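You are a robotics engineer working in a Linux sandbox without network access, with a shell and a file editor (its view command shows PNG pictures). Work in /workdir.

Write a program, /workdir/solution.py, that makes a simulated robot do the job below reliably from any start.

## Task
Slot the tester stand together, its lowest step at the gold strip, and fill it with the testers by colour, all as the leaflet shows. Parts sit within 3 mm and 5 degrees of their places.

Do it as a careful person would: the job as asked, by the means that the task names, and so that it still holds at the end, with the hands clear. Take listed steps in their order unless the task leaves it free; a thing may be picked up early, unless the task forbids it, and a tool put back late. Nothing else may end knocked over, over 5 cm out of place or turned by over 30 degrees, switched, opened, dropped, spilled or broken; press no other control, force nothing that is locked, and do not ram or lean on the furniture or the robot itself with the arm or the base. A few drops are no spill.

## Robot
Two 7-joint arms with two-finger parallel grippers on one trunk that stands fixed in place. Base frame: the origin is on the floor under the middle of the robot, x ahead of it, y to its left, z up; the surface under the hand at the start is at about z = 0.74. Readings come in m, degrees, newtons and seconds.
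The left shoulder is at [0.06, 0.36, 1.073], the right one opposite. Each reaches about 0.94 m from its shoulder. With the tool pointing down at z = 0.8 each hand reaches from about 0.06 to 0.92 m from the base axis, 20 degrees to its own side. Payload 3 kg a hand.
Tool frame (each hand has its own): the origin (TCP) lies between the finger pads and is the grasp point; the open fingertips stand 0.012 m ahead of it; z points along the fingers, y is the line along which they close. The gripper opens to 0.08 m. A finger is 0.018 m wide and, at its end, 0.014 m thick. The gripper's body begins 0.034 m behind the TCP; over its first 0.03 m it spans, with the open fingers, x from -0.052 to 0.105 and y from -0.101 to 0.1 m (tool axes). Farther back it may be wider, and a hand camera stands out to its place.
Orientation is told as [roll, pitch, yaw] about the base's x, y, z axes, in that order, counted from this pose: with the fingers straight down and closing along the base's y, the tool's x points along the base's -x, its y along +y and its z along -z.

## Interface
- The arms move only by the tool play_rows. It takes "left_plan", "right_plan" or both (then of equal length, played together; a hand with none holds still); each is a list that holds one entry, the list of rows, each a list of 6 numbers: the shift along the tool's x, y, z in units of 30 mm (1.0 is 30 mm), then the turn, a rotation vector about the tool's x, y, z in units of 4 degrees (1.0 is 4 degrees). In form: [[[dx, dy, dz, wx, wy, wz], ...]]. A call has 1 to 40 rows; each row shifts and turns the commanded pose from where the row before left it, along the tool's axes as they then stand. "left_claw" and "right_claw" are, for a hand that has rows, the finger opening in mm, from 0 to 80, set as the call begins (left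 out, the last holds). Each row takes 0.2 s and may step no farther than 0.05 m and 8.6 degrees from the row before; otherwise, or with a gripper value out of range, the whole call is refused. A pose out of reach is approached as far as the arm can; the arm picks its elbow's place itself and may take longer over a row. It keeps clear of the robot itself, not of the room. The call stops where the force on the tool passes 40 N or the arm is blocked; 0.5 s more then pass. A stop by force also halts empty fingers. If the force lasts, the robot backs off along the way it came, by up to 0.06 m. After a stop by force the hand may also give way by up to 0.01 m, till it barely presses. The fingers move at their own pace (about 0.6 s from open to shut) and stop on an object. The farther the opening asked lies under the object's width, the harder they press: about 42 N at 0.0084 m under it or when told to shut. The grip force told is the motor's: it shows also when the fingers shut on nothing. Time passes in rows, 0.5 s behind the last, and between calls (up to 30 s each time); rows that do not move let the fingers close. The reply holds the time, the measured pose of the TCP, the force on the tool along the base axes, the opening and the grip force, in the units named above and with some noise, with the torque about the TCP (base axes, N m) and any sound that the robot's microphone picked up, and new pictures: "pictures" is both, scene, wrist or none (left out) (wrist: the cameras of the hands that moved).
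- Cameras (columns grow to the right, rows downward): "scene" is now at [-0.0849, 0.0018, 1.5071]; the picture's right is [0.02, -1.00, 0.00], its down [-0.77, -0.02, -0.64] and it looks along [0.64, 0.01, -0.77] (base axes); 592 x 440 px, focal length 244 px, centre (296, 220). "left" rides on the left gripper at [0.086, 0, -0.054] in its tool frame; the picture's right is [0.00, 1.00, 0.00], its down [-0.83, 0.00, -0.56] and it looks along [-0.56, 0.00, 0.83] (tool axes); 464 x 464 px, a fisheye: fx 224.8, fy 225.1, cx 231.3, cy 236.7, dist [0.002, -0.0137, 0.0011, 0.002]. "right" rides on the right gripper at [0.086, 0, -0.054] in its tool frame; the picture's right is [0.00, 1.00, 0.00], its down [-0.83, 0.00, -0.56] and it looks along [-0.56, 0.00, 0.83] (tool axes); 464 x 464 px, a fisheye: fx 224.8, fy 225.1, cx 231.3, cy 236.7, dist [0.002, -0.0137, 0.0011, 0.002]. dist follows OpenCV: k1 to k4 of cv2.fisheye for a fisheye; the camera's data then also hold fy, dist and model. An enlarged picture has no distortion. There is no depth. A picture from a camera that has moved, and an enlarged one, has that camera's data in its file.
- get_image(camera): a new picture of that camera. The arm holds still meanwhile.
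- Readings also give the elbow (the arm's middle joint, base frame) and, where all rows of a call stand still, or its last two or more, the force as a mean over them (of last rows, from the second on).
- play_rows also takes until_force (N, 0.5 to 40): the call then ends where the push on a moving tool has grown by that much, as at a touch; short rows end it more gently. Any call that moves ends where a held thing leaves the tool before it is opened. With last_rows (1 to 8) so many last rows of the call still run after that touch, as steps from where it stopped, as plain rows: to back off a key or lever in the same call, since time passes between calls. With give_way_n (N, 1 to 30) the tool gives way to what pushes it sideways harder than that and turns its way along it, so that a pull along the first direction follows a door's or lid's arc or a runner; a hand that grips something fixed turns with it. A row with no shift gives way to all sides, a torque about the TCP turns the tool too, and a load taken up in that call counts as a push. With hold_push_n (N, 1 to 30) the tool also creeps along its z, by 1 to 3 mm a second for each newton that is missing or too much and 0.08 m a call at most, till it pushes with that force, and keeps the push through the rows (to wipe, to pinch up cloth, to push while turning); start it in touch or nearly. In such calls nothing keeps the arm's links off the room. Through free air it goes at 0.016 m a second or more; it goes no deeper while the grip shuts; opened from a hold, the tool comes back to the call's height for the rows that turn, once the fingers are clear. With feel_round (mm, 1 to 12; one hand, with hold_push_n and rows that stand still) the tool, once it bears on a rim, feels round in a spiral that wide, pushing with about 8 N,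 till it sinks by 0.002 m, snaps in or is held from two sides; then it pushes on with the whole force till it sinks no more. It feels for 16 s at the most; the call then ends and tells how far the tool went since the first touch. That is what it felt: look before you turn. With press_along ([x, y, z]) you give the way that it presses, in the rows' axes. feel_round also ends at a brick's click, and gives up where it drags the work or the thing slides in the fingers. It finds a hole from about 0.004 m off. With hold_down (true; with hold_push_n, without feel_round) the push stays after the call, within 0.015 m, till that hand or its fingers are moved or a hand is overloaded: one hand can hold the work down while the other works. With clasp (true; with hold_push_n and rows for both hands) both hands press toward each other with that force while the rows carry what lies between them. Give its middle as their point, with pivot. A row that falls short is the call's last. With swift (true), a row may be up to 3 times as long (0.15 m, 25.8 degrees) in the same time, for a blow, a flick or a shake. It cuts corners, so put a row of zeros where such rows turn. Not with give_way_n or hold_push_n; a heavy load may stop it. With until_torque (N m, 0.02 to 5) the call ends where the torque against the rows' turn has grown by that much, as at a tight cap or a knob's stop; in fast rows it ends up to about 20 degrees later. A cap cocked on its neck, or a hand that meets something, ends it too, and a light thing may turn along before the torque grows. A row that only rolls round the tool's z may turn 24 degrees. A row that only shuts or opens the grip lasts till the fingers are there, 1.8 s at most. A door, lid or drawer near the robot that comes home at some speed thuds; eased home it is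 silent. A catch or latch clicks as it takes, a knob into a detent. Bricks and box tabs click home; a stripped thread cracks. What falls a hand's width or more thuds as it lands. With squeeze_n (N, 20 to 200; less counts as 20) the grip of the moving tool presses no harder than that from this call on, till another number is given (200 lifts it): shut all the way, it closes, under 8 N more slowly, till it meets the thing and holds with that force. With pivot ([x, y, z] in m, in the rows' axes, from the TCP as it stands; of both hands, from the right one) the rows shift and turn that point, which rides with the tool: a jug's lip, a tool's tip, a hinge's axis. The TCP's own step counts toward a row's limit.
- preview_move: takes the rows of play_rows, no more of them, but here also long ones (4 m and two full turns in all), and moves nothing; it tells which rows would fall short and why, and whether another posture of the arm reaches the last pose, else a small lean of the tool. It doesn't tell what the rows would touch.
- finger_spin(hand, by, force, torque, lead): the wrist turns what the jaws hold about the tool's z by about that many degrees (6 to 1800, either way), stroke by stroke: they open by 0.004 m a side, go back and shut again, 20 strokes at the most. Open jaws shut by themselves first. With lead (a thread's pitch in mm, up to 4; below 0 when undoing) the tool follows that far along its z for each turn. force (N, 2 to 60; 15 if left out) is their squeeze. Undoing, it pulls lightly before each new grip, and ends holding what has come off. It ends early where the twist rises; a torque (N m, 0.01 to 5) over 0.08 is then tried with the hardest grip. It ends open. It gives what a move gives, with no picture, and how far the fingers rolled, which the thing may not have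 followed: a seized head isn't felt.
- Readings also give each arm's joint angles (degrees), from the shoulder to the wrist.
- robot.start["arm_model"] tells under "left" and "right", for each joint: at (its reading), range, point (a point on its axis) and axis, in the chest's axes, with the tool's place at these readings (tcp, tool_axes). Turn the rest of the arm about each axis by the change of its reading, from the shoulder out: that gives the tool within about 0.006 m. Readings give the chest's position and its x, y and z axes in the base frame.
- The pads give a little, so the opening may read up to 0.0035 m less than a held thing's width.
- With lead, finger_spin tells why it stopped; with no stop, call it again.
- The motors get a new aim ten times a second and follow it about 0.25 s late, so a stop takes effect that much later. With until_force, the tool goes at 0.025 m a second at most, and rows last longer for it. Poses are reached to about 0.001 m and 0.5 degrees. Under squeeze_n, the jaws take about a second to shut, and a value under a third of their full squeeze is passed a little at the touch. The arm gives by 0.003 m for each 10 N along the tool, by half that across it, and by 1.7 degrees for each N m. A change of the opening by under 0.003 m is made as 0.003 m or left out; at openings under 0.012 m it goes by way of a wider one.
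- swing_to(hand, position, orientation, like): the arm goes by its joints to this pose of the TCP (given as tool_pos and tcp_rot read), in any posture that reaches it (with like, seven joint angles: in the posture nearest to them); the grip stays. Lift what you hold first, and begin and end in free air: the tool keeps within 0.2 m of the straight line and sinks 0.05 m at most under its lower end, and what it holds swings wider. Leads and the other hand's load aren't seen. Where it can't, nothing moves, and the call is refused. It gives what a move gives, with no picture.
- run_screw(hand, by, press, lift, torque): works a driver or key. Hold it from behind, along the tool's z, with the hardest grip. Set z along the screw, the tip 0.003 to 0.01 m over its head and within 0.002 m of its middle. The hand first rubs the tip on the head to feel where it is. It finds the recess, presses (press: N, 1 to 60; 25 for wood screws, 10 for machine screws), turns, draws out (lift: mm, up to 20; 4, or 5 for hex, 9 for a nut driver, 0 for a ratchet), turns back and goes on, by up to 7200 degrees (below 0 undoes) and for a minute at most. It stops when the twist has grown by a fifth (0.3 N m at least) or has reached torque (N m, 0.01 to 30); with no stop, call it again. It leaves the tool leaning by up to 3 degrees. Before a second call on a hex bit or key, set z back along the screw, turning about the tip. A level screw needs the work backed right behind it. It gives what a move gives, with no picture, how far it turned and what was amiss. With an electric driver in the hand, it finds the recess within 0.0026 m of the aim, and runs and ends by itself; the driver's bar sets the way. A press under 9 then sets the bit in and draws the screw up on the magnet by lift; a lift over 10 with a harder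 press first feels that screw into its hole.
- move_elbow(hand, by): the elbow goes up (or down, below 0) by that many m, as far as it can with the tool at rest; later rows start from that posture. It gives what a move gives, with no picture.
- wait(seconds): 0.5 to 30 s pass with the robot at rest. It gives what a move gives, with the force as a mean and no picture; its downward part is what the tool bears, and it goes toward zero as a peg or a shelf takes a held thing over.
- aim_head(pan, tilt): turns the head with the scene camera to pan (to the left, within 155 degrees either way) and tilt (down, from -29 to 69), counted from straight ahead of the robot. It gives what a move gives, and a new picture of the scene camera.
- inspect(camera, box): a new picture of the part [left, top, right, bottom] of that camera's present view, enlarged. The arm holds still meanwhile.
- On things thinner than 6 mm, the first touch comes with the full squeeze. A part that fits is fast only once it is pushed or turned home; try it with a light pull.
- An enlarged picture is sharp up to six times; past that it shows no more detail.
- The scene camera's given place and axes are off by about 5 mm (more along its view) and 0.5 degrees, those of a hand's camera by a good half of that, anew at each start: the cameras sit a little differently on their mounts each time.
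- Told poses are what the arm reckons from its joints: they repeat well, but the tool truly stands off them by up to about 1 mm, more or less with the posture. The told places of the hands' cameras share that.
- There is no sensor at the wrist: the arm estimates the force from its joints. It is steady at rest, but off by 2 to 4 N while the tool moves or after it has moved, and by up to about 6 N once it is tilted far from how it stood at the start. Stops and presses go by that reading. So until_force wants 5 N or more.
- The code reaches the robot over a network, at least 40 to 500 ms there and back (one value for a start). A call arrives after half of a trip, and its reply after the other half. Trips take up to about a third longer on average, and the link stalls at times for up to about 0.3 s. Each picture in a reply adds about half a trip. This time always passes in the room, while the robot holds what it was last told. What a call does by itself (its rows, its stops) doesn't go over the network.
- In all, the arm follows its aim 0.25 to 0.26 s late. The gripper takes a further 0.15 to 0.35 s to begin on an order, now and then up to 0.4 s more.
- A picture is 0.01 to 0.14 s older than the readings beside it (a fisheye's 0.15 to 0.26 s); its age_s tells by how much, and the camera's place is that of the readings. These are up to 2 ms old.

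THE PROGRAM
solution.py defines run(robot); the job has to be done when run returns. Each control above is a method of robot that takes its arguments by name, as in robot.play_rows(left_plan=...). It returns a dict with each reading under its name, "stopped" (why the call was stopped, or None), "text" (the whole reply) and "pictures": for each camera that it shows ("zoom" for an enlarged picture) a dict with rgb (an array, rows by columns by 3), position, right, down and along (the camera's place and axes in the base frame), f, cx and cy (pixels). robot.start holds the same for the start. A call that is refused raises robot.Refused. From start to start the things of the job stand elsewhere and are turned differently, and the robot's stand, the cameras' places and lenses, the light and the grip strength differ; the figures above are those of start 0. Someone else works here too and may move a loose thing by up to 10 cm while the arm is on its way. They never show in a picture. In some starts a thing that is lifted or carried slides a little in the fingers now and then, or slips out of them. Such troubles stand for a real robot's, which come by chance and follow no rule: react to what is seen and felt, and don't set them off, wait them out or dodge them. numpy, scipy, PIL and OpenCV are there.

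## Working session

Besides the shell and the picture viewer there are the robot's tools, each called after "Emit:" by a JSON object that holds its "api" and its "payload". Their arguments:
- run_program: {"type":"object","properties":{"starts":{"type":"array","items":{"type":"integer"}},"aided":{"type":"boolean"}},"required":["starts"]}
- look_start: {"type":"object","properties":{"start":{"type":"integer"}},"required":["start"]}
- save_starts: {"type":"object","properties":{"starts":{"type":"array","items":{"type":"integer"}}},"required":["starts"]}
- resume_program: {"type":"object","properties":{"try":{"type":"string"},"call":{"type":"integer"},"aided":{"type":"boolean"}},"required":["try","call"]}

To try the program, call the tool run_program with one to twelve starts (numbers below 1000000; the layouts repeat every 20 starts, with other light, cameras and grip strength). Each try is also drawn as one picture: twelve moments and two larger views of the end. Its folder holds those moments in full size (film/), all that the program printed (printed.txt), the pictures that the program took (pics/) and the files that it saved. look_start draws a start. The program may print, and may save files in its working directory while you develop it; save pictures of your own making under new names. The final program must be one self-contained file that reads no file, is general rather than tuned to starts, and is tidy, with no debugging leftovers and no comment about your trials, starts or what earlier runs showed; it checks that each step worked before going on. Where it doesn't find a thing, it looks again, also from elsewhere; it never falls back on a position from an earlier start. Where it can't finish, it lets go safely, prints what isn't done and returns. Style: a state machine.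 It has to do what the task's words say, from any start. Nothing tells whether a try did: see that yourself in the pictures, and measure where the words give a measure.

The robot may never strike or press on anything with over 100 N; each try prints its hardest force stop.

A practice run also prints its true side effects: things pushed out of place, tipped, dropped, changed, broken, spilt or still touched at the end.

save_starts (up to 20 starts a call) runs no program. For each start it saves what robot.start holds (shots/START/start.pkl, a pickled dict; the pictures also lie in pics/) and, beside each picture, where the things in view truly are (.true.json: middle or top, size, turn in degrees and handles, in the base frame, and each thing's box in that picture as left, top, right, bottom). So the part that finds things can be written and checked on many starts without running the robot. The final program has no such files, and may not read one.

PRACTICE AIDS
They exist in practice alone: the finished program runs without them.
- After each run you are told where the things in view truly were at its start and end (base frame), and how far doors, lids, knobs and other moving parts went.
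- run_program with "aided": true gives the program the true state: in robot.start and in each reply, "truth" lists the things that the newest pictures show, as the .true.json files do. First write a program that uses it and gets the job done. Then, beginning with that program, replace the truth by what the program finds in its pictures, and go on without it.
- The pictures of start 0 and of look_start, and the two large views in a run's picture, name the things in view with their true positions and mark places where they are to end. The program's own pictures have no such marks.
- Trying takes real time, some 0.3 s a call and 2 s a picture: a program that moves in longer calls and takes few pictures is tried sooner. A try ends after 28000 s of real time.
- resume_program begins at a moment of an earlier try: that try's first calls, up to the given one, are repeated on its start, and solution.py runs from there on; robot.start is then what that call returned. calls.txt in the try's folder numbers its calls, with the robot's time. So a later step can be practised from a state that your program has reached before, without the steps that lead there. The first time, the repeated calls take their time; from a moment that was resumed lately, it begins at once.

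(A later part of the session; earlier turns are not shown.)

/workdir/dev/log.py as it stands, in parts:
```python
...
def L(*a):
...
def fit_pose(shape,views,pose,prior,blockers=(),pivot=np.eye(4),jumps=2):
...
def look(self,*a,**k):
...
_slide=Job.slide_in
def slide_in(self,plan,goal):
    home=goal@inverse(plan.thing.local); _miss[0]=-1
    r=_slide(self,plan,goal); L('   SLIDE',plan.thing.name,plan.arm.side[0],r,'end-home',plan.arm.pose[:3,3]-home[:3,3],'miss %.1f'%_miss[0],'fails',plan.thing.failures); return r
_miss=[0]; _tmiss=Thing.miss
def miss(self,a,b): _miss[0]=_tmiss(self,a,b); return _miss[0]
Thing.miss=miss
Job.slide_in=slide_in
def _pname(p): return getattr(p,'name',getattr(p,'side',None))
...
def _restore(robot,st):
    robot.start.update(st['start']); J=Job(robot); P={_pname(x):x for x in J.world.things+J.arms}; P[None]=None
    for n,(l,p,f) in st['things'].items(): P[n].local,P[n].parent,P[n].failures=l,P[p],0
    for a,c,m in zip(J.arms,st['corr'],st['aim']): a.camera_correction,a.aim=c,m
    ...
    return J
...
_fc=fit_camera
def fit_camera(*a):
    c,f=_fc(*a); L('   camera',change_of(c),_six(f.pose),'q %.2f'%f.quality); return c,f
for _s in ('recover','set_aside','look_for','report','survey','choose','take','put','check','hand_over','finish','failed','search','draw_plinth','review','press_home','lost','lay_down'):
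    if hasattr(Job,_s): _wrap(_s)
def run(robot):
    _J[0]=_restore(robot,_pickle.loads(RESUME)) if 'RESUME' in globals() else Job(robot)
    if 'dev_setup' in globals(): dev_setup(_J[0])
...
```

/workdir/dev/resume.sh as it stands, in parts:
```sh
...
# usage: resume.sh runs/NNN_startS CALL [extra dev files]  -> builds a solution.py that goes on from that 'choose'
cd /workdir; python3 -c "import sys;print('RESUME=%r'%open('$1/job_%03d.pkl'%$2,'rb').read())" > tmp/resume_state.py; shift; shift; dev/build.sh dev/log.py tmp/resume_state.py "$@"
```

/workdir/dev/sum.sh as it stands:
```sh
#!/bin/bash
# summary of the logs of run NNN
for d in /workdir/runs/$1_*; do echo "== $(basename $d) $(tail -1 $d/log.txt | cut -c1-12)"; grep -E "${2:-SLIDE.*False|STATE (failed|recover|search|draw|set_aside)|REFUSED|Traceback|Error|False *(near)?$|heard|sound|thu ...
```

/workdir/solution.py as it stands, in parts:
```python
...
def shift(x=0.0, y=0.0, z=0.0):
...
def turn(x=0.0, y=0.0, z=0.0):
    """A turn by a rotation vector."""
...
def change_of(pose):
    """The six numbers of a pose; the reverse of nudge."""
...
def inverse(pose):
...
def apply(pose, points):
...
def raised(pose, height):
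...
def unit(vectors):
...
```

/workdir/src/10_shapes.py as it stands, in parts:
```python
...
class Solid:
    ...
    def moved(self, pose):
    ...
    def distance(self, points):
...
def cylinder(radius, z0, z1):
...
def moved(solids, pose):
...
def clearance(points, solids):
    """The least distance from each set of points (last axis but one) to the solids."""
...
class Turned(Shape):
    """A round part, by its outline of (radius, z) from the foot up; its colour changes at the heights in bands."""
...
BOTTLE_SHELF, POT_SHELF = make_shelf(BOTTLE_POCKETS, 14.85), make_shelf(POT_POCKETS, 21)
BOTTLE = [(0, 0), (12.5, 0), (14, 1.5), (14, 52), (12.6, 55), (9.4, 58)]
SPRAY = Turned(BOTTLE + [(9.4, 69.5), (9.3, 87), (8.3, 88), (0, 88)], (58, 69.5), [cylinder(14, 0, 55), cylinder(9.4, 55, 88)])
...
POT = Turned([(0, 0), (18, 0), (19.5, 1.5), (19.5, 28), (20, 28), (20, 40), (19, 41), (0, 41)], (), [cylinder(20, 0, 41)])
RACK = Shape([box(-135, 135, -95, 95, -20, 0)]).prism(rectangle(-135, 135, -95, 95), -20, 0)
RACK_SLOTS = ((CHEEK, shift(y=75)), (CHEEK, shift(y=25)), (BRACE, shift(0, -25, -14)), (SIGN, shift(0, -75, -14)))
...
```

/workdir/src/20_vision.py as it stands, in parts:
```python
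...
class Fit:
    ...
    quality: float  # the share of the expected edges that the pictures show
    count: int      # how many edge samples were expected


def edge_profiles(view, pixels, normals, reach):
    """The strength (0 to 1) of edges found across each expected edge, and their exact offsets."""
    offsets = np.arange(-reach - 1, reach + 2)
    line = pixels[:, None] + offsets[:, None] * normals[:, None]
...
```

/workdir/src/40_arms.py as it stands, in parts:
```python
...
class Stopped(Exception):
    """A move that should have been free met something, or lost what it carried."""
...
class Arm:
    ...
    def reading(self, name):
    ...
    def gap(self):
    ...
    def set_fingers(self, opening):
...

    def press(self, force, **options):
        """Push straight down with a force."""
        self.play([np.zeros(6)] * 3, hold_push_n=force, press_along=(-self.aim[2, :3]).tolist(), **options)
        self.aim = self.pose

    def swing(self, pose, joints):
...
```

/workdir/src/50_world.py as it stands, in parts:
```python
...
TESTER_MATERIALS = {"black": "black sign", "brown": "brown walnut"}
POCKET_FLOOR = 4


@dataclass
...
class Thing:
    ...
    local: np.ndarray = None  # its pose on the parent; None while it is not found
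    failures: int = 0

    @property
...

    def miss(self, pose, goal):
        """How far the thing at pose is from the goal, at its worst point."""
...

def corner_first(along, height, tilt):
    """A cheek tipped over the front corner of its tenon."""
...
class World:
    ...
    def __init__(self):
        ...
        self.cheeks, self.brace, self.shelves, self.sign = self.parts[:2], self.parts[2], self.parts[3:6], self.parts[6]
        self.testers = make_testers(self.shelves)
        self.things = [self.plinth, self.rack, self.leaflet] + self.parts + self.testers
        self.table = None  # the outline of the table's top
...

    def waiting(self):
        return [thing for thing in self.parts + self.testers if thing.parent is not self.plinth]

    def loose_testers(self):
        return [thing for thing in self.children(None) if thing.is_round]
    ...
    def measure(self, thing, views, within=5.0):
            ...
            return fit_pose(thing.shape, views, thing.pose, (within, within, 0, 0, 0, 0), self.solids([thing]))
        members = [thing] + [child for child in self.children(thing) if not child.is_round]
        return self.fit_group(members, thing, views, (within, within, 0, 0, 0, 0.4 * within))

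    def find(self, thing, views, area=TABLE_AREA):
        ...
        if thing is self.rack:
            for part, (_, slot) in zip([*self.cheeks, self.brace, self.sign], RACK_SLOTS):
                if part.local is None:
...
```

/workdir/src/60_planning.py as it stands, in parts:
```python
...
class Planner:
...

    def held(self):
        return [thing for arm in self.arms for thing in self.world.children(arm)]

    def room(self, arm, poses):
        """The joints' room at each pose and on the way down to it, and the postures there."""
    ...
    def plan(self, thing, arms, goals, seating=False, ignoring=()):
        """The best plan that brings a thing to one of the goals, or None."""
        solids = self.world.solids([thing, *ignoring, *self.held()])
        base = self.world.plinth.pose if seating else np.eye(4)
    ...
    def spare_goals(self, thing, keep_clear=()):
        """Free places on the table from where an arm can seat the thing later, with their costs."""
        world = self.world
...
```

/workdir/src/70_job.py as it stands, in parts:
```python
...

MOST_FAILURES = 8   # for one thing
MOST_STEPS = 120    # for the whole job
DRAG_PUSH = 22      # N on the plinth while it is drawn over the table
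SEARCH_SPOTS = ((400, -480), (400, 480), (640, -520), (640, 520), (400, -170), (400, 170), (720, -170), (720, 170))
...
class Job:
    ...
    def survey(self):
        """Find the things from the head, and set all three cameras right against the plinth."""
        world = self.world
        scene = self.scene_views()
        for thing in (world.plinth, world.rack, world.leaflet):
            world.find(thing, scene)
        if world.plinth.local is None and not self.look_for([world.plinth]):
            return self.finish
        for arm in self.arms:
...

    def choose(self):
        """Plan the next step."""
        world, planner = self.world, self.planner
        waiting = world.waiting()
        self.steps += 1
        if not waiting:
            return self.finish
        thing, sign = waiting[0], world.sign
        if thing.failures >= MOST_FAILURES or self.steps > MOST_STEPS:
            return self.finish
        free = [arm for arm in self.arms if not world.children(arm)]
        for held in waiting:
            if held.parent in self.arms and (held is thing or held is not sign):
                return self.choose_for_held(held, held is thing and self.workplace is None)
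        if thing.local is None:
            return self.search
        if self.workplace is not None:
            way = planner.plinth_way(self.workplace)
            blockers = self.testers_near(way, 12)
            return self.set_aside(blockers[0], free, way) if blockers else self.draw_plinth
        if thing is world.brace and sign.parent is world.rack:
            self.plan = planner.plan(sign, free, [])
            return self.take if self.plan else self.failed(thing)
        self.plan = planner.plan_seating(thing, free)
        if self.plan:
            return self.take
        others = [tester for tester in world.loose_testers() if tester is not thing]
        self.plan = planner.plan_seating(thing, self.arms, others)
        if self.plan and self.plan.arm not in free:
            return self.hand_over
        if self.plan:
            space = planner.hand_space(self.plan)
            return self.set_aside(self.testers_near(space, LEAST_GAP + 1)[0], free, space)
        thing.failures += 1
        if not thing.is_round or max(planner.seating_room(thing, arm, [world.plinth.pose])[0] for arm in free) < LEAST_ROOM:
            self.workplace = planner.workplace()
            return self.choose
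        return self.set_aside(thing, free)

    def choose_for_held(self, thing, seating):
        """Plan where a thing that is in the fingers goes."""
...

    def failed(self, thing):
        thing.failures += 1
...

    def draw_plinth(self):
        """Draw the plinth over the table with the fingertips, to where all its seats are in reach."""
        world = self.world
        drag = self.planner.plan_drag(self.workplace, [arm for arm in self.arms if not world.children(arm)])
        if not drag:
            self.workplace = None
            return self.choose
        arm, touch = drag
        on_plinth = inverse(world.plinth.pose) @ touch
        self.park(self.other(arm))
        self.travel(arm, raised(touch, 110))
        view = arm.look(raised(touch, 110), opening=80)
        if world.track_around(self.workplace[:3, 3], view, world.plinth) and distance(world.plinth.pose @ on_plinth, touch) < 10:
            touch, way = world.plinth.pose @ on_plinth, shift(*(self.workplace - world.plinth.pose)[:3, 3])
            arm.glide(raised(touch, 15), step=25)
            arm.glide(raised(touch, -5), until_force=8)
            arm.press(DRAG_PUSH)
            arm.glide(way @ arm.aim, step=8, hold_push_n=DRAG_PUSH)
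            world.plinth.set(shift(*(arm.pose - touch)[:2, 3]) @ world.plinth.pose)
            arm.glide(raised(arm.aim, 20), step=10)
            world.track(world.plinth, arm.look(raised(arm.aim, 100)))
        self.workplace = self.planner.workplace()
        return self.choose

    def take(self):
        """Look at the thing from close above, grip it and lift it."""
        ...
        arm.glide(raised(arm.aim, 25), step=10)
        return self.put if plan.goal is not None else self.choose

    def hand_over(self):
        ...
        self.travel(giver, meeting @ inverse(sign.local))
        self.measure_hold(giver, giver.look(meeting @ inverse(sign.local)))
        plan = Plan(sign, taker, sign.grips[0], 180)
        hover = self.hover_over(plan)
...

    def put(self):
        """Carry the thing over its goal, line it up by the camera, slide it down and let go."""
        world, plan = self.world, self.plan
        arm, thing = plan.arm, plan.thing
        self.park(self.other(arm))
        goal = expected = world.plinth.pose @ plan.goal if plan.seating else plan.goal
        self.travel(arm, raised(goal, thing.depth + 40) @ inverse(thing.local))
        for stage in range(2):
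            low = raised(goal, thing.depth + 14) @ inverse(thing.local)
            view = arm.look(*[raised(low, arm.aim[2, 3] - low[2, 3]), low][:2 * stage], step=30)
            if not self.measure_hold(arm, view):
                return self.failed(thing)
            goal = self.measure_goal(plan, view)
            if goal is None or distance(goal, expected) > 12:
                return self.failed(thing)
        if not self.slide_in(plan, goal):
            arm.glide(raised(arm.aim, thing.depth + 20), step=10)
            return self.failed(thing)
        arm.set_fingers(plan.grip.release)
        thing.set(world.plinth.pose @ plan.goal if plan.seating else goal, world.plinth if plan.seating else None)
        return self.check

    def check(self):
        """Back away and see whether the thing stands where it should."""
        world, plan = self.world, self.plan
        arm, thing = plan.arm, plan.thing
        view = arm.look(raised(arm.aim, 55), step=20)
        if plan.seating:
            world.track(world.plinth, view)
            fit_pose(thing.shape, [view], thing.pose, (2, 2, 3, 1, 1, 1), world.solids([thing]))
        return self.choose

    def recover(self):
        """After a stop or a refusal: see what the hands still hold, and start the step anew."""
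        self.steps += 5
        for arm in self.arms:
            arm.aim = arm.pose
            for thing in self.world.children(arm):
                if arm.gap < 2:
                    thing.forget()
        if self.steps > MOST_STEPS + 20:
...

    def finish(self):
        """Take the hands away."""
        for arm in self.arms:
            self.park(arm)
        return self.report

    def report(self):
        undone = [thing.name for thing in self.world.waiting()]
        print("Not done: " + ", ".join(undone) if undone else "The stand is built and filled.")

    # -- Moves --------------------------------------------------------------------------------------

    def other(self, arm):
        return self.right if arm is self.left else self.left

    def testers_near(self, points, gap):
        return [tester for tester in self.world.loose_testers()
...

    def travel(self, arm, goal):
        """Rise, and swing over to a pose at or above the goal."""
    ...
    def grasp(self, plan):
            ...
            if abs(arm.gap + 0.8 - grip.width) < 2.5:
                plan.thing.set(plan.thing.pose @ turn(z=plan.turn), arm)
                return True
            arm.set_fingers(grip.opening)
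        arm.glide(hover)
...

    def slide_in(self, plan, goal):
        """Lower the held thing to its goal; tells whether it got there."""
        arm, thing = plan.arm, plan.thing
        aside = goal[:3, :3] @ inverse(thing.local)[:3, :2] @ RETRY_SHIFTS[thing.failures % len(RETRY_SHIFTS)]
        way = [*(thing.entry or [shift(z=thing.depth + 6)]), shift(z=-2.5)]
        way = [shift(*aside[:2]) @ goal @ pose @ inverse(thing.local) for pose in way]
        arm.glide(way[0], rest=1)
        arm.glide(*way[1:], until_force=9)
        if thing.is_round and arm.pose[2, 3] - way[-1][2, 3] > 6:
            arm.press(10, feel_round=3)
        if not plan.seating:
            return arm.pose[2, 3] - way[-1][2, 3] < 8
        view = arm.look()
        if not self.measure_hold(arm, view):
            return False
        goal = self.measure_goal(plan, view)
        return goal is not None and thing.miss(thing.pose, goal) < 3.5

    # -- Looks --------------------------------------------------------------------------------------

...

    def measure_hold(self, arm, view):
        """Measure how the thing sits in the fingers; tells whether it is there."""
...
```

```bash
cd /workdir; python3 - <<'E'
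import re
def sub(f,a,b,n=1):
    s=open(f).read(); assert s.count(a)>=1,(f,a); open(f,'w').write(s.replace(a,b)) 
def between(f,a,b,new):
    s=open(f).read(); i=s.index(a); j=s.index(b,i); open(f,'w').write(s[:i]+new+s[j:])
between('src/10_shapes.py','BOTTLE = [','RACK = Shape','''BOTTLE = [(0, 0), (13.1, 0), (13.8, 0.7), (13.8, 51.5), (9.5, 57), (9.5, 58)]
SPRAY = Turned(BOTTLE + [(9.5, 69.2), (9.6, 87), (8.6, 88), (0, 88)], (58, 69.2), [cylinder(14, 0, 55), cylinder(9.5, 55, 88)])
DROPPER = Turned(BOTTLE + [(9.5, 70), (5.1, 70), (5.1, 77), (5.8, 84), (5.2, 88.3), (2.5, 89.2), (0, 89.2)], (58, 70),
                 [cylinder(14, 0, 55), cylinder(9.5, 55, 70), cylinder(6, 70, 89)])
POT = Turned([(0, 0), (18.7, 0), (20.2, 1.5), (20.2, 40), (19.2, 41), (0, 41)], (), [cylinder(20, 0, 41)])
''')
sub('src/20_vision.py','''    count: int      # how many edge samples were expected
''','''    count: int      # how many edge samples were expected

    def beats(self, other):
        """Whether this fit is clearly the better one."""
        return self.quality > other.quality + 0.1 and self.quality * self.count > 1.15 * other.quality * other.count
''')
sub('src/20_vision.py','\n\n\n\ndef fit_camera','\n\n\ndef fit_camera')
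sub('src/40_arms.py','''    def press(self, force, **options):
        """Push straight down with a force."""
        self.play([np.zeros(6)] * 3, hold_push_n=force, press_along=(-self.aim[2, :3]).tolist(), **options)
        self.aim = self.pose
''','''    def feel_for_pocket(self):
        """Push down lightly and feel round till the held thing sinks in."""
        self.play([np.zeros(6)] * 3, hold_push_n=10, feel_round=3, press_along=(-self.aim[2, :3]).tolist())
        self.aim = self.pose

    def drag(self, way, push):
        """Press the fingertips on what they touch, and draw it along the way (x, y) in short steps."""
        goal = self.pose[:2, 3] + way
        for _ in range(int(np.linalg.norm(way) / 8) + 12):
            force, left = self.reading("contact_force")[2], goal - self.pose[:2, 3]
            if np.linalg.norm(left) < 3:
                break
            along = unit(left) * min(np.linalg.norm(left), 8) * (force > 0.7 * push)
            step = np.r_[along, np.clip((force - push) / 3.5, -5, 2)]
            self.aim = shift(*step) @ self.aim
            if not self.play([np.r_[step @ self.aim[:3, :3] / 3, 0, 0, 0]] * 3):
                raise Stopped(self.link.reply["stopped"])
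        self.glide(raised(self.pose, 3), raised(self.pose, 20), step=6)
''')
sub('src/50_world.py','''    failures: int = 0
''','''    grasped: np.ndarray = None  # its pose in the fingers when they shut, or after it last slid in them
    failures: int = 0         # steps with it that went wrong
    catches: int = 0          # times that it caught on its way in
''')
between('src/50_world.py','    def miss(self','def corner_first','''    def height_over(self, pose, goal):
        """How far the thing at pose stands over the goal, at its worst point."""
        points = np.zeros((1, 3)) if self.is_round else self.shape.skin
        return float((apply(pose, points) - apply(goal, points))[:, 2].max())


''')
between('src/50_world.py','    def waiting(self)','    def loose_testers','''    def unseated(self):
        return [thing for thing in self.parts + self.testers if thing.parent is not self.plinth]

    def waiting(self):
        """What is still to be seated, in order; a tester that was given up doesn't hold up the others."""
        return [thing for thing in self.unseated() if not (thing.is_round and thing.failures >= MOST_FAILURES)]

    def held(self):
        return [thing for thing in self.things if isinstance(thing.parent, Arm)]

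    def frame_of(self, root):
        """The root with the flat parts that it bears."""
        return [root] + [child for child in self.children(root) if not child.is_round]

''')
sub('src/50_world.py','POCKET_FLOOR = 4\n','POCKET_FLOOR = 4\nMOST_FAILURES = 8  # for one thing\n')
sub('src/50_world.py','''        members = [thing] + [child for child in self.children(thing) if not child.is_round]
        return self.fit_group(members, thing, views, (within, within, 0, 0, 0, 0.4 * within))
''','''        return self.fit_group(self.frame_of(thing), thing, views, (within, within, 0, 0, 0, 0.4 * within))

    def measure_seat(self, thing, seat, view):
        """Where a thing's seat is; None if the picture doesn't show the stand."""
        if not self.track(self.plinth, view):
            return None
        members = thing.supports if thing.is_round else self.frame_of(self.plinth)
        fit = self.fit_group(members, self.plinth, [view], (1.2, 1.2, 1.2, 0, 0, 0.3), jumps=1)
        return (fit.pose if fit.quality > 0.4 else self.plinth.pose) @ seat

    def measure_hold(self, thing, view, blockers=()):
        """Measure how a thing sits in the fingers; tells whether the picture shows it there."""
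        arm, best = thing.parent, None
        if arm.gap < 2:
            thing.forget()
            return False
        start, pivot = arm.pose @ thing.grasped, inverse(thing.grasped)
        for slide, twist in ((1.2, 0.5), (5, 5), (10, 14)):
            fit = fit_pose(thing.shape, [view], start, (slide, 1, slide, 0.5, twist, 0.5), blockers, pivot)
            if best is None or fit.beats(best):
                thing.set(fit.pose, arm)
                thing.grasped, best = thing.local if best else thing.grasped, fit
            if best.quality > 0.85:
                break
        return best.quality > 0.3

    def is_seated(self, thing, views):
        """Whether the pictures show a thing down in its seat."""
        seat, blockers = thing.pose, self.solids([thing])
        fit = fit_pose(thing.shape, views, seat, (1.5, 1.5, 3, 1, 1, 1), blockers)
        return fit.quality > 0.45 and thing.height_over(fit.pose, seat) < 5.5
''')
sub('src/60_planning.py','''    def held(self):
        return [thing for arm in self.arms for thing in self.world.children(arm)]

''','')
sub('src/60_planning.py','self.held()','self.world.held()')
sub('src/60_planning.py','''        world = self.world
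        solids = world.solids([thing])
        spots''','''        world = self.world
        if thing in world.racked:
            slot = RACK_SLOTS[world.racked.index(thing)][1]
            return [(world.rack.pose @ slot @ turn(z=yaw), 0.0) for yaw in thing.turns]
        solids = world.solids([thing])
        spots''')
sub('src/60_planning.py','"""Free places on the table from where an arm can seat the thing later, with their costs."""','"""Free places from where an arm can seat the thing later, with their costs."""')
sub('src/50_world.py','''        self.testers = make_testers(self.shelves)
''','''        self.racked = [*self.cheeks, self.brace, self.sign]
        self.testers = make_testers(self.shelves)
''')
sub('src/50_world.py','zip([*self.cheeks, self.brace, self.sign], RACK_SLOTS)','zip(self.racked, RACK_SLOTS)')
J='src/70_job.py'
sub(J,'MOST_FAILURES = 8   # for one thing\n','')
sub(J,'DRAG_PUSH = 22','DRAG_PUSH = 24')
between(J,'    def choose(self)','    def failed(self','''    def choose(self):
        """Plan the next step."""
        world, planner = self.world, self.planner
        waiting = world.waiting()
        self.steps += 1
        if not waiting or waiting[0].failures >= MOST_FAILURES or self.steps > MOST_STEPS:
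            return self.finish
        thing, sign = waiting[0], world.sign
        free = [arm for arm in self.arms if not world.children(arm)]
        for held in world.held():
            if held is thing or held is not sign:
                return self.choose_for_held(held, held is thing and self.workplace is None)
        if thing.local is None:
            return self.search
        if self.workplace is not None:
            way = planner.plinth_way(self.workplace)
            return self.clear(way, 12, free) or self.draw_plinth
        if thing is world.brace and sign.parent is world.rack:
            self.plan = planner.plan(sign, free, [])
            return self.take if self.plan else self.failed(thing)
        self.plan = planner.plan_seating(thing, free)
        if self.plan:
            return self.take
        self.plan = planner.plan_seating(thing, self.arms, [tester for tester in world.loose_testers() if tester is not thing])
        if self.plan and self.plan.arm not in free:
            return self.hand_over
        if self.plan:
            return self.clear(planner.hand_space(self.plan), 30, free, spare=thing) or self.failed(thing)
        thing.failures += 1
        if not thing.is_round or max(planner.seating_room(thing, arm, [world.plinth.pose])[0] for arm in free) < LEAST_ROOM:
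            self.workplace = planner.workplace()
            return self.choose
        return self.set_aside(thing, free)

    def choose_for_held(self, thing, seating):
        """Plan where a thing that is in the fingers goes."""
        planner = self.planner
        self.plan = planner.plan_held(thing, planner.seat_goals(thing), True) if seating else None
        if self.plan:
            return self.put
        thing.failures += seating
        if thing is self.world.sign:
            return self.hand_over
        self.plan = planner.plan_held(thing, planner.spare_goals(thing), False)
        return self.lay_down if self.plan else self.finish

    def clear(self, space, gap, arms, spare=None):
        """Plan to set aside the tester that is most in the way of the points in space; None if none is within gap."""
        gaps = {tester: clearance(space, moved(tester.shape.solids, tester.pose))
                for tester in self.world.loose_testers() if tester is not spare}
        return self.set_aside(min(gaps, key=gaps.get), arms, space) if min(gaps.values(), default=gap) < gap else None

    def set_aside(self, thing, arms, keep_clear=()):
        """Plan to stand a tester elsewhere on the table: out of the way, or within the other arm's reach."""
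        self.plan = self.planner.plan(thing, arms, self.planner.spare_goals(thing, keep_clear))
        return self.take if self.plan else self.failed(self.world.waiting()[0])

''')
between(J,'    def draw_plinth(self)','    def take(self)','''    def draw_plinth(self):
        """Draw the plinth over the table with the fingertips, to where all its seats are in reach."""
        world, plinth = self.world, self.world.plinth
        drag = self.planner.plan_drag(self.workplace, [arm for arm in self.arms if not world.children(arm)])
        plinth.failures += 1
        if not drag or plinth.failures > MOST_FAILURES:
            self.workplace = None
            return self.choose
        arm, touch = drag
        on_plinth = inverse(plinth.pose) @ touch
        self.park(self.other(arm))
        self.travel(arm, raised(touch, 110))
        view = arm.look(raised(touch, 110), opening=0)
        if world.track_around(self.workplace[:3, 3], view, plinth) and distance(plinth.pose @ on_plinth, touch) < 10:
            touch = plinth.pose @ on_plinth
            arm.glide(raised(touch, 10), step=25)
            arm.glide(raised(touch, -5), until_force=8)
            arm.drag((self.workplace - plinth.pose)[:2, 3], DRAG_PUSH)
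            plinth.set(shift(*(arm.pose - touch)[:2, 3]) @ plinth.pose)
            world.track(plinth, arm.look(raised(arm.aim, 100)))
        self.workplace = self.planner.workplace()
        return self.choose

''')
sub(J,'        return self.put if plan.goal is not None else self.choose','        return self.choose if plan.goal is None else self.put if plan.seating else self.lay_down')
sub(J,'        self.measure_hold(giver, giver.look(meeting @ inverse(sign.local)))\n','''        if not self.world.measure_hold(sign, giver.look(meeting @ inverse(sign.local))):
            return self.failed(sign)
''')
between(J,'    def put(self)','    def recover(self)','''    def put(self):
        """Carry the thing over its seat, line it up by the camera, slide it down and let go."""
        world, plan = self.world, self.plan
        arm, thing = plan.arm, plan.thing
        self.park(self.other(arm))
        goal = expected = world.plinth.pose @ plan.goal
        self.travel(arm, raised(goal, thing.depth + 40) @ inverse(thing.local))
        for stage in range(2):
            low = raised(goal, thing.depth + 14) @ inverse(thing.local)
            view = arm.look(*[raised(low, arm.aim[2, 3] - low[2, 3]), low][:2 * stage], step=30)
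            goal = world.measure_seat(thing, plan.goal, view) if world.measure_hold(thing, view) else None
            if goal is None or distance(goal, expected) > 12:
                return self.failed(thing)
        if not self.slide_in(plan, goal):
            thing.catches += 1
            arm.glide(raised(arm.aim, thing.depth + 20), step=10)
            return self.failed(thing)
        arm.set_fingers(plan.grip.release)
        thing.parent, thing.local = world.plinth, plan.goal
        return self.check

    def check(self):
        """Back away and see whether the thing stands in its seat."""
        world, plan = self.world, self.plan
        arm, thing = plan.arm, plan.thing
        for _ in range(2):
            view = arm.look(raised(arm.aim, 55), step=20)
            if world.track(world.plinth, view) and world.is_seated(thing, [view]):
                return self.choose
        thing.forget()
        return self.failed(thing)

    def lay_down(self):
        """Stand the held thing on the table, or back in the rack."""
        plan = self.plan
        arm, thing = plan.arm, plan.thing
        self.park(self.other(arm))
        self.travel(arm, raised(plan.goal, thing.depth + 40) @ inverse(thing.local))
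        self.world.measure_hold(thing, arm.look())
        if thing.local is None:
            return self.failed(thing)
        arm.glide(*[raised(plan.goal, thing.depth + height) @ inverse(thing.local) for height in (40, 6)], step=30)
        arm.glide(raised(plan.goal, -4) @ inverse(thing.local), until_force=9)
        arm.set_fingers(plan.grip.release)
        thing.set(plan.goal, self.world.rack if thing in self.world.racked else None)
        arm.glide(raised(arm.aim, 55), step=20)
        return self.choose

''')
between(J,'    def finish(self)','    # -- Moves','''    def finish(self):
        """Set down what the hands still hold, and take them away."""
        for thing in self.world.held():
            self.plan = self.planner.plan_held(thing, self.planner.spare_goals(thing), False)
            if self.plan:
                return self.lay_down
        for arm in self.arms:
            self.park(arm)
        return self.report

    def report(self):
        undone = [thing.name for thing in self.world.unseated()]
        print("Not done: " + ", ".join(undone) if undone else "The stand is built and filled.")

''')
between(J,'    def testers_near','    def travel','')
sub(J,'''                plan.thing.set(plan.thing.pose @ turn(z=plan.turn), arm)
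''','''                plan.thing.set(plan.thing.pose @ turn(z=plan.turn), arm)
                plan.thing.grasped = plan.thing.local
''')
between(J,'    def slide_in','    # -- Looks','''    def slide_in(self, plan, goal):
        """Lower the held thing to its goal; tells whether it got there."""
        arm, thing = plan.arm, plan.thing
        aside = goal[:3, :3] @ inverse(thing.local)[:3, :2] @ RETRY_SHIFTS[thing.catches % len(RETRY_SHIFTS)]
        way = [*(thing.entry or [shift(z=thing.depth + 6)]), shift(z=-2.5)]
        way = [shift(*aside[:2]) @ goal @ pose @ inverse(thing.local) for pose in way]
        arm.glide(way[0], rest=1)
        arm.glide(*way[1:], until_force=9)
        if not thing.is_round:
            blockers = self.world.solids([thing])
            return self.world.measure_hold(thing, arm.look(), blockers) and thing.height_over(thing.pose, goal) < 4
        if thing.height_over(thing.pose, goal) > 4:
            arm.feel_for_pocket()
        return arm.gap > 2 and thing.height_over(thing.pose, goal) < 4

''')
between(J,'    def measure_hold','\ndef run(robot)','')
s=open(J).read().replace('\n\n\n\ndef run','\n\n\ndef run'); open(J,'w').write(s)
D='dev/log.py'
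between(D,'_miss=[0];','Job.slide_in=','''_miss=[0]; _tmiss=Thing.height_over
def miss(self,a,b): _miss[0]=_tmiss(self,a,b); return _miss[0]
Thing.height_over=miss
_seated=World.is_seated
def is_seated(self,thing,views):
    r=_seated(self,thing,views); L('   SEATED',thing.name,r,'h %.1f'%_miss[0]); return r
World.is_seated=is_seated
_hold=World.measure_hold
def measure_hold(self,thing,view,*a):
    g=thing.grasped; r=_hold(self,thing,view,*a)
    if thing.local is not None and thing.grasped is not g: L('   SLID',thing.name,change_of(thing.grasped@inverse(g)))
    if not r: L('   HOLD False',thing.name)
    return r
World.measure_hold=measure_hold
''')
sub(D,"P[n].local,P[n].parent,P[n].failures=l,P[p],0","P[n].local,P[n].parent,P[n].grasped=l,P[p],l")
sub('dev/sum.sh','SLIDE.*False|','SLIDE.*False|SLID |SEATED.*False|HOLD|STOP the force on the tool passed|left the|')
E
tail -22 src/70_job.py; dev/build.sh dev/log.py; python3 -m pyflakes solution.py 2>/dev/null | head; grep -n "testers_near\|measure_goal\|\.miss(" src/*.py tmp/dry.py
```

```text
            else:
                arm = self.left if spot[1] > 0 else self.right
                views = [self.look_at(self.other(arm) if self.world.children(arm) else arm, spot, 0, 270)]
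            for thing in self.world.missing():
                self.world.find(thing, views)
        return all(thing.local is not None for thing in things)

    def calibrate(self, arm):
        """Set a hand's camera right by looking at the plinth from three sides."""
        plinth = self.world.plinth
        for height in (200, 230, 180):
            shots = [[self.look_at(arm, plinth.pose[:3, 3], yaw, height)] for yaw in (-40, 40, 120)]
            correction, fit = fit_camera(shots, plinth.pose, (4, 4, 4, 0.4, 0.4, 0.4), 8, self.world.solids([plinth]))
            if fit.quality > 0.85:
                arm.camera_correction = correction
                plinth.set(fit.pose)
                return
            self.world.find(plinth, shots[-1])


def run(robot):
    Job(robot).run()
1782 solution.py
```

Emit:
{"api": "run_program", "payload": {"starts": [81,84,85,89]}}

```text
start 81: the program ran to its end; ended at 476 s after 275 calls; force stops 2, the hardest at 40 N; side effects: none; picture: runs/016_start81/film.png
truly, at the start (base frame, m): stand plinth middle [0.722, 0.112, 0.753], turned -92.0 degrees; stepped cheek middle [0.706, -0.13, 0.82], turned 16.0 degrees; stepped cheek middle [0.719, -0.178, 0.82], turned 16.0 degrees; cross brace middle [0.733, -0.226, 0.766], turned 16.0 degrees; header sign middle [0.747, -0.274, 0.801], turned 16.0 degrees; tester pot middle [0.528, 0.037, 0.76], turned -57.0 degrees; tester pot middle [0.433, 0.261, 0.76], turned 125.0 degrees; tester pot middle [0.461, -0.334, 0.76], turned -69.0 degrees; pot shelf middle [0.695, 0.416, 0.746], turned 1.0 degrees; tester dropper middle [0.779, 0.581, 0.784], turned -26.0 degrees; tester dropper middle [0.5, -0.138, 0.784], turned -74.0 degrees; tester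 dropper middle [0.473, -0.027, 0.784], turned -34.0 degrees; tester dropper middle [0.423, 0.359, 0.784], turned 79.0 degrees; bottle shelf middle [0.691, 0.312, 0.746], turned 2.0 degrees; tester spray middle [0.614, 0.581, 0.784], turned 174.0 degrees; tester spray middle [0.441, -0.208, 0.784], turned -9.0 degrees
truly, at the end (base frame, m): stand plinth middle [0.666, 0.1, 0.753], turned -92.0 degrees; stepped cheek middle [0.675, 0.208, 0.826], turned -2.0 degrees; stepped cheek middle [0.667, -0.008, 0.826], turned -2.0 degrees; cross brace middle [0.676, 0.099, 0.797], turned 88.0 degrees; header sign middle [0.758, 0.096, 0.92], turned 88.0 degrees; tester pot middle [0.444, 0.1, 0.76], turned -147.0 degrees; tester pot middle [0.433, 0.261, 0.76], turned 125.0 degrees; tester pot middle [0.461, -0.334, 0.76], turned -69.0 degrees; pot shelf middle [0.598, 0.102, 0.792], turned 88.0 degrees; tester dropper middle [0.779, 0.581, 0.784], turned -26.0 degrees; tester dropper middle [0.5, -0.138, 0.784], turned -74.0 degrees; tester dropper middle [0.473, -0.027, 0.784], turned -34.0 degrees; tester dropper middle [0.423, 0.359, 0.784], turned 79.0 degrees; bottle shelf middle [0.714, 0.098, 0.856], turned 88.0 degrees; tester spray middle [0.717, 0.173, 0.898], turned -173.0 degrees; tester spray middle [0.716, 0.123, 0.898], turned 0.0 degrees
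Not done: black spray, brown dropper, red dropper, orange dropper, blue dropper, white pot, yellow pot, green pot

start 84: the program ran to its end; ended at 344 s after 180 calls; force stops 0; side effects: none; picture: runs/016_start84/film.png
truly, at the start (base frame, m): stand plinth middle [0.592, -0.071, 0.753], turned -86.0 degrees; stepped cheek middle [0.632, -0.265, 0.82], turned -1.0 degrees; stepped cheek middle [0.631, -0.315, 0.82], turned -1.0 degrees; cross brace middle [0.629, -0.365, 0.766], turned -1.0 degrees; header sign middle [0.628, -0.415, 0.801], turned -1.0 degrees; tester pot middle [0.422, -0.031, 0.76], turned 132.0 degrees; tester pot middle [0.355, 0.161, 0.76], turned -76.0 degrees; tester pot middle [0.347, -0.376, 0.76], turned 179.0 degrees; pot shelf middle [0.604, 0.214, 0.746], turned 0.0 degrees; tester dropper middle [0.401, 0.284, 0.784], turned -179.0 degrees; tester dropper middle [0.407, -0.422, 0.784], turned -167.0 degrees; tester dropper middle [0.33, -0.268, 0.784], turned 80.0 degrees; tester dropper middle [0.373, 0.098, 0.784], turned -157.0 degrees; bottle shelf middle [0.567, 0.128, 0.746], turned -2.0 degrees; tester spray middle [0.424, -0.296, 0.784], turned 43.0 degrees; tester spray middle [0.353, -0.158, 0.784], turned 22.0 degrees
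truly, at the end (base frame, m): stand plinth middle [0.592, -0.071, 0.753], turned -86.0 degrees; stepped cheek middle [0.59, 0.037, 0.826], turned 4.0 degrees; stepped cheek middle [0.605, -0.179, 0.826], turned 4.0 degrees; cross brace middle [0.603, -0.071, 0.797], turned 94.0 degrees; header sign middle [0.618, -0.48, 0.754], turned -1.0 degrees; tester pot middle [0.422, -0.031, 0.76], turned 132.0 degrees; tester pot middle [0.355, 0.161, 0.76], turned -76.0 degrees; tester pot middle [0.347, -0.376, 0.76], turned 179.0 degrees; pot shelf middle [0.525, -0.076, 0.792], turned -86.0 degrees; tester dropper middle [0.401, 0.284, 0.784], turned -179.0 degrees; tester dropper middle [0.407, -0.422, 0.784], turned -167.0 degrees; tester dropper middle [0.33, -0.268, 0.784], turned 80.0 degrees; tester dropper middle [0.373, 0.098, 0.784], turned -157.0 degrees; bottle shelf middle [0.583, -0.073, 0.824], turned 94.0 degrees; tester spray middle [0.424, -0.296, 0.784], turned 43.0 degrees; tester spray middle [0.353, -0.158, 0.784], turned 22.0 degrees
Not done: header sign, pink spray, purple spray, teal spray, black spray, brown dropper, red dropper, orange dropper, blue dropper, white pot, yellow pot, green pot

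start 85: the program ran to its end; ended at 792 s after 422 calls; force stops 0; side effects: none; picture: runs/016_start85/film.png
truly, at the start (base frame, m): stand plinth middle [0.597, 0.009, 0.753], turned -97.0 degrees; stepped cheek middle [0.617, -0.207, 0.82], turned 3.0 degrees; stepped cheek middle [0.619, -0.257, 0.82], turned 3.0 degrees; cross brace middle [0.621, -0.307, 0.766], turned 3.0 degrees; header sign middle [0.624, -0.357, 0.801], turned 3.0 degrees; tester pot middle [0.418, -0.169, 0.76], turned 30.0 degrees; tester pot middle [0.471, 0.387, 0.76], turned -69.0 degrees; tester pot middle [0.43, -0.333, 0.76], turned 40.0 degrees; pot shelf middle [0.58, 0.306, 0.746], turned -1.0 degrees; tester dropper middle [0.375, 0.309, 0.784], turned 77.0 degrees; tester dropper middle [0.374, -0.233, 0.784], turned 12.0 degrees; tester dropper middle [0.379, 0.141, 0.784], turned 161.0 degrees; tester dropper middle [0.405, -0.053, 0.784], turned -148.0 degrees; bottle shelf middle [0.586, 0.216, 0.746], turned -6.0 degrees; tester spray middle [0.329, 0.001, 0.784], turned -26.0 degrees; tester spray middle [0.328, -0.108, 0.784], turned 114.0 degrees
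truly, at the end (base frame, m): stand plinth middle [0.597, 0.009, 0.753], turned -97.0 degrees; stepped cheek middle [0.615, 0.116, 0.826], turned -7.0 degrees; stepped cheek middle [0.59, -0.099, 0.826], turned -7.0 degrees; cross brace middle [0.607, 0.008, 0.797], turned 84.0 degrees; header sign middle [0.689, -0.001, 0.92], turned 83.0 degrees; tester pot middle [0.538, 0.08, 0.81], turned 24.0 degrees; tester pot middle [0.531, 0.016, 0.81], turned 56.0 degrees; tester pot middle [0.523, -0.047, 0.81], turned 48.0 degrees; pot shelf middle [0.53, 0.017, 0.792], turned 84.0 degrees; tester dropper middle [0.597, 0.084, 0.866], turned 73.0 degrees; tester dropper middle [0.591, 0.035, 0.866], turned 17.0 degrees; tester dropper middle [0.393, 0.097, 0.754], turned -161.0 degrees; tester dropper middle [0.579, -0.065, 0.866], turned -139.0 degrees; bottle shelf middle [0.645, 0.003, 0.856], turned 83.0 degrees; tester spray middle [0.654, 0.077, 0.898], turned 147.0 degrees; tester spray middle [0.649, 0.028, 0.898], turned 149.0 degrees
Not done: orange dropper

start 89: the program ran to its end; ended at 288 s after 170 calls; force stops 1, the hardest at 40 N; side effects: none; picture: runs/016_start89/film.png
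truly, at the start (base frame, m): stand plinth middle [0.808, 0.091, 0.753], turned -180.0 degrees; stepped cheek middle [0.716, -0.075, 0.82], turned 4.0 degrees; stepped cheek middle [0.72, -0.125, 0.82], turned 4.0 degrees; cross brace middle [0.724, -0.175, 0.766], turned 4.0 degrees; header sign middle [0.727, -0.225, 0.801], turned 4.0 degrees; tester pot middle [0.516, 0.09, 0.76], turned -132.0 degrees; tester pot middle [0.487, 0.006, 0.76], turned 178.0 degrees; tester pot middle [0.443, -0.285, 0.76], turned -24.0 degrees; pot shelf middle [0.695, 0.413, 0.746], turned -179.0 degrees; tester dropper middle [0.483, 0.214, 0.784], turned -97.0 degrees; tester dropper middle [0.499, -0.166, 0.784], turned -85.0 degrees; tester dropper middle [0.603, 0.026, 0.784], turned 42.0 degrees; tester dropper middle [0.429, -0.185, 0.784], turned -3.0 degrees; bottle shelf middle [0.697, 0.323, 0.746], turned 2.0 degrees; tester spray middle [0.425, 0.384, 0.784], turned -59.0 degrees; tester spray middle [0.438, -0.101, 0.784], turned 62.0 degrees
truly, at the end (base frame, m): stand plinth middle [0.754, 0.116, 0.753], turned -179.0 degrees; stepped cheek middle [0.717, -0.076, 0.82], turned 4.0 degrees; stepped cheek middle [0.72, -0.125, 0.82], turned 4.0 degrees; cross brace middle [0.724, -0.175, 0.766], turned 4.0 degrees; header sign middle [0.727, -0.225, 0.801], turned 4.0 degrees; tester pot middle [0.516, 0.09, 0.76], turned -132.0 degrees; tester pot middle [0.487, 0.006, 0.76], turned 178.0 degrees; tester pot middle [0.443, -0.285, 0.76], turned -24.0 degrees; pot shelf middle [0.695, 0.413, 0.746], turned -179.0 degrees; tester dropper middle [0.483, 0.214, 0.784], turned -97.0 degrees; tester dropper middle [0.499, -0.166, 0.784], turned -85.0 degrees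; tester dropper middle [0.419, 0.125, 0.784], turned -108.0 degrees; tester dropper middle [0.429, -0.185, 0.784], turned -3.0 degrees; bottle shelf middle [0.697, 0.323, 0.746], turned 2.0 degrees; tester spray middle [0.425, 0.384, 0.784], turned -59.0 degrees; tester spray middle [0.438, -0.101, 0.784], turned 62.0 degrees
Not done: left cheek, right cheek, cross brace, pot shelf, middle shelf, top shelf, header sign, pink spray, purple spray, teal spray, black spray, brown dropper, red dropper, orange dropper, blue dropper, white pot, yellow pot, green pot
```

```bash
cd /workdir; dev/sum.sh 016; tail -n 3 runs/016_*/printed.txt
```

```text
== 016_start81 476.3 #275 S
 37.7 #19 STATE set_aside white pot
 37.7 #19 STATE take white pot right turn 90 grip [0] seating False
 71.8 #32 STATE draw_plinth
 95.3 #46     play_ l 3  [698.3 104.5 778.6] [  1.1  -0.1 -92.3] F [-2.7  1.6  2.8] gap 6.8 STOP the force on the tool passed its limit at 40 N (the readings are from aft
 95.3 #46 STATE recover
 95.3 #46 STATE draw_plinth
 99.0 #49 STATE draw_plinth
107.1 #53     play_ l 1 {'until_force': 8} [697.8 101.2 778.2] [ -0.1  -0.1 -92.3] F [ 0.3 -0.8  0.9] gap 0.0 STOP the force on the tool passed its limit at 40 N (the rea
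176.6 #96 STATE take header sign right turn 0 grip [0] seating False
267.9 #146    find pink spray False  near
267.9 #146    find brown dropper False  near
287.1 #157    SLIDE pot shelf l False end-home [ 0.2 -0.3 11.3] miss 11.8 fails 0
288.7 #158 STATE failed pot shelf
467.7 #258    REFUSED swing_to it found no way there; nothing moved
467.7 #258 STATE recover
467.7 #259    REFUSED swing_to it found no way there; nothing moved
467.7 #259 STATE recover
467.7 #260    REFUSED swing_to it found no way there; nothing moved
467.7 #260 STATE recover
467.7 #261    REFUSED swing_to it found no way there; nothing moved
467.7 #261 STATE recover
467.7 #262    REFUSED swing_to it found no way there; nothing moved
467.7 #262 STATE recover
467.7 #263    REFUSED swing_to it found no way there; nothing moved
467.7 #263 STATE recover
== 016_start84 344.2 #180 S
 42.0 #20    find black spray False  
 68.1 #31    SLID left cheek [-4.7  0.3  9.7  0.4 -9.4 -0.2]
 70.3 #32    SLID left cheek [12.7 -0.   9.1  0.   8.5  0.5]
104.4 #53 STATE take header sign right turn 0 grip [0] seating False
118.0 #61     play_ r 4  [ 574.2 -414.3 1005.4] [  0.1 -20.1  -1.7] F [-0.6  0.8  0.5] gap 0.0 STOP the held thing left the tool 
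118.0 #61 STATE recover
121.5 #63    find pink spray False  near
121.5 #63    find red dropper False  near
235.3 #124 STATE search
290.6 #152 STATE search
== 016_start85 791.8 #422 S
103.8 #53 STATE take header sign right turn 0 grip [0] seating False
164.7 #87    SEATED cross brace False h 5.7
496.4 #265     play_ r 4  [379.3 140.9 980.2] [  0.1 -19.9  14.9] F [-0.9  0.4 -2.9] gap 0.0 STOP the held thing left the tool 
496.4 #265 STATE recover
496.4 #265 STATE search
502.9 #270    find orange dropper False  
507.4 #272    find orange dropper False  
512.3 #275    find orange dropper False  
518.0 #278    find orange dropper False  
524.1 #281    find orange dropper False  
530.5 #284    find orange dropper False  
538.4 #287    find orange dropper False  
545.4 #290    find orange dropper False  
552.0 #293    find orange dropper False  
552.0 #293 STATE search
556.2 #297    find orange dropper False  
560.0 #299    find orange dropper False  
564.9 #302    find orange dropper False  
571.9 #305    find orange dropper False  
578.1 #308    find orange dropper False  
584.5 #311    find orange dropper False  
600.8 #318    find orange dropper False  near
600.8 #318 STATE failed orange dropper
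600.8 #318 STATE search
608.6 #323    find orange dropper False  
== 016_start89 287.9 #170 S
 40.1 #20 STATE set_aside orange dropper
 40.1 #20 STATE take orange dropper right turn 150 grip [0] seating False
 74.2 #33 STATE set_aside teal spray
 74.2 #33 STATE take teal spray left turn 0 grip [0] seating False
104.3 #48 STATE draw_plinth
121.9 #60     play_ l 3  [756.1 102.7 779.1] [  0.3   1.3 179.9] F [-0.1  1.2  0.5] gap 8.5 STOP the force on the tool passed its limit at 40 N (the readings are from aft
121.9 #60 STATE recover
121.9 #60 STATE draw_plinth
150.7 #82 STATE draw_plinth
202.1 #111    SLIDE left cheek l False end-home [ 0.1  2.5 15.8] miss 18.0 fails 0
203.7 #112 STATE failed left cheek
211.6 #118    SLIDE left cheek l False end-home [-0.2  1.5 15.5] miss 16.2 fails 1
213.3 #119 STATE failed left cheek
221.2 #125    SLIDE left cheek l False end-home [ 0.3  3.7 16.2] miss 17.8 fails 2
222.8 #126 STATE failed left cheek
230.9 #132    SLID left cheek [-0.5  0.5 -1.   0.2  3.2  0.2]
230.9 #132    SLIDE left cheek l False end-home [ 0.5  3.9 15.6] miss 15.3 fails 3
232.5 #133 STATE failed left cheek
240.4 #139    SLIDE left cheek l False end-home [ 0.8  2.7 16. ] miss 17.6 fails 4
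242.0 #140 STATE failed left cheek
249.9 #146    SLIDE left cheek l False end-home [-0.5  2.1 15.8] miss 16.6 fails 5
251.5 #147 STATE failed left cheek
259.4 #153    SLID left cheek [-0.2 -0.4  0.  -0.1  2.9 -0. ]
259.4 #153    SLIDE left cheek l False end-home [ 0.5  4.  15.9] miss 18.0 fails 6
261.0 #154 STATE failed left cheek
==> runs/016_start81/printed.txt <==
Not done: black spray, brown dropper, red dropper, orange dropper, blue dropper, white pot, yellow pot, green pot

==> runs/016_start84/printed.txt <==
Not done: header sign, pink spray, purple spray, teal spray, black spray, brown dropper, red dropper, orange dropper, blue dropper, white pot, yellow pot, green pot

==> runs/016_start85/printed.txt <==
Not done: orange dropper

==> runs/016_start89/printed.txt <==
Not done: left cheek, right cheek, cross brace, pot shelf, middle shelf, top shelf, header sign, pink spray, purple spray, teal spray, black spray, brown dropper, red dropper, orange dropper, blue dropper, white pot, yellow pot, green pot
```

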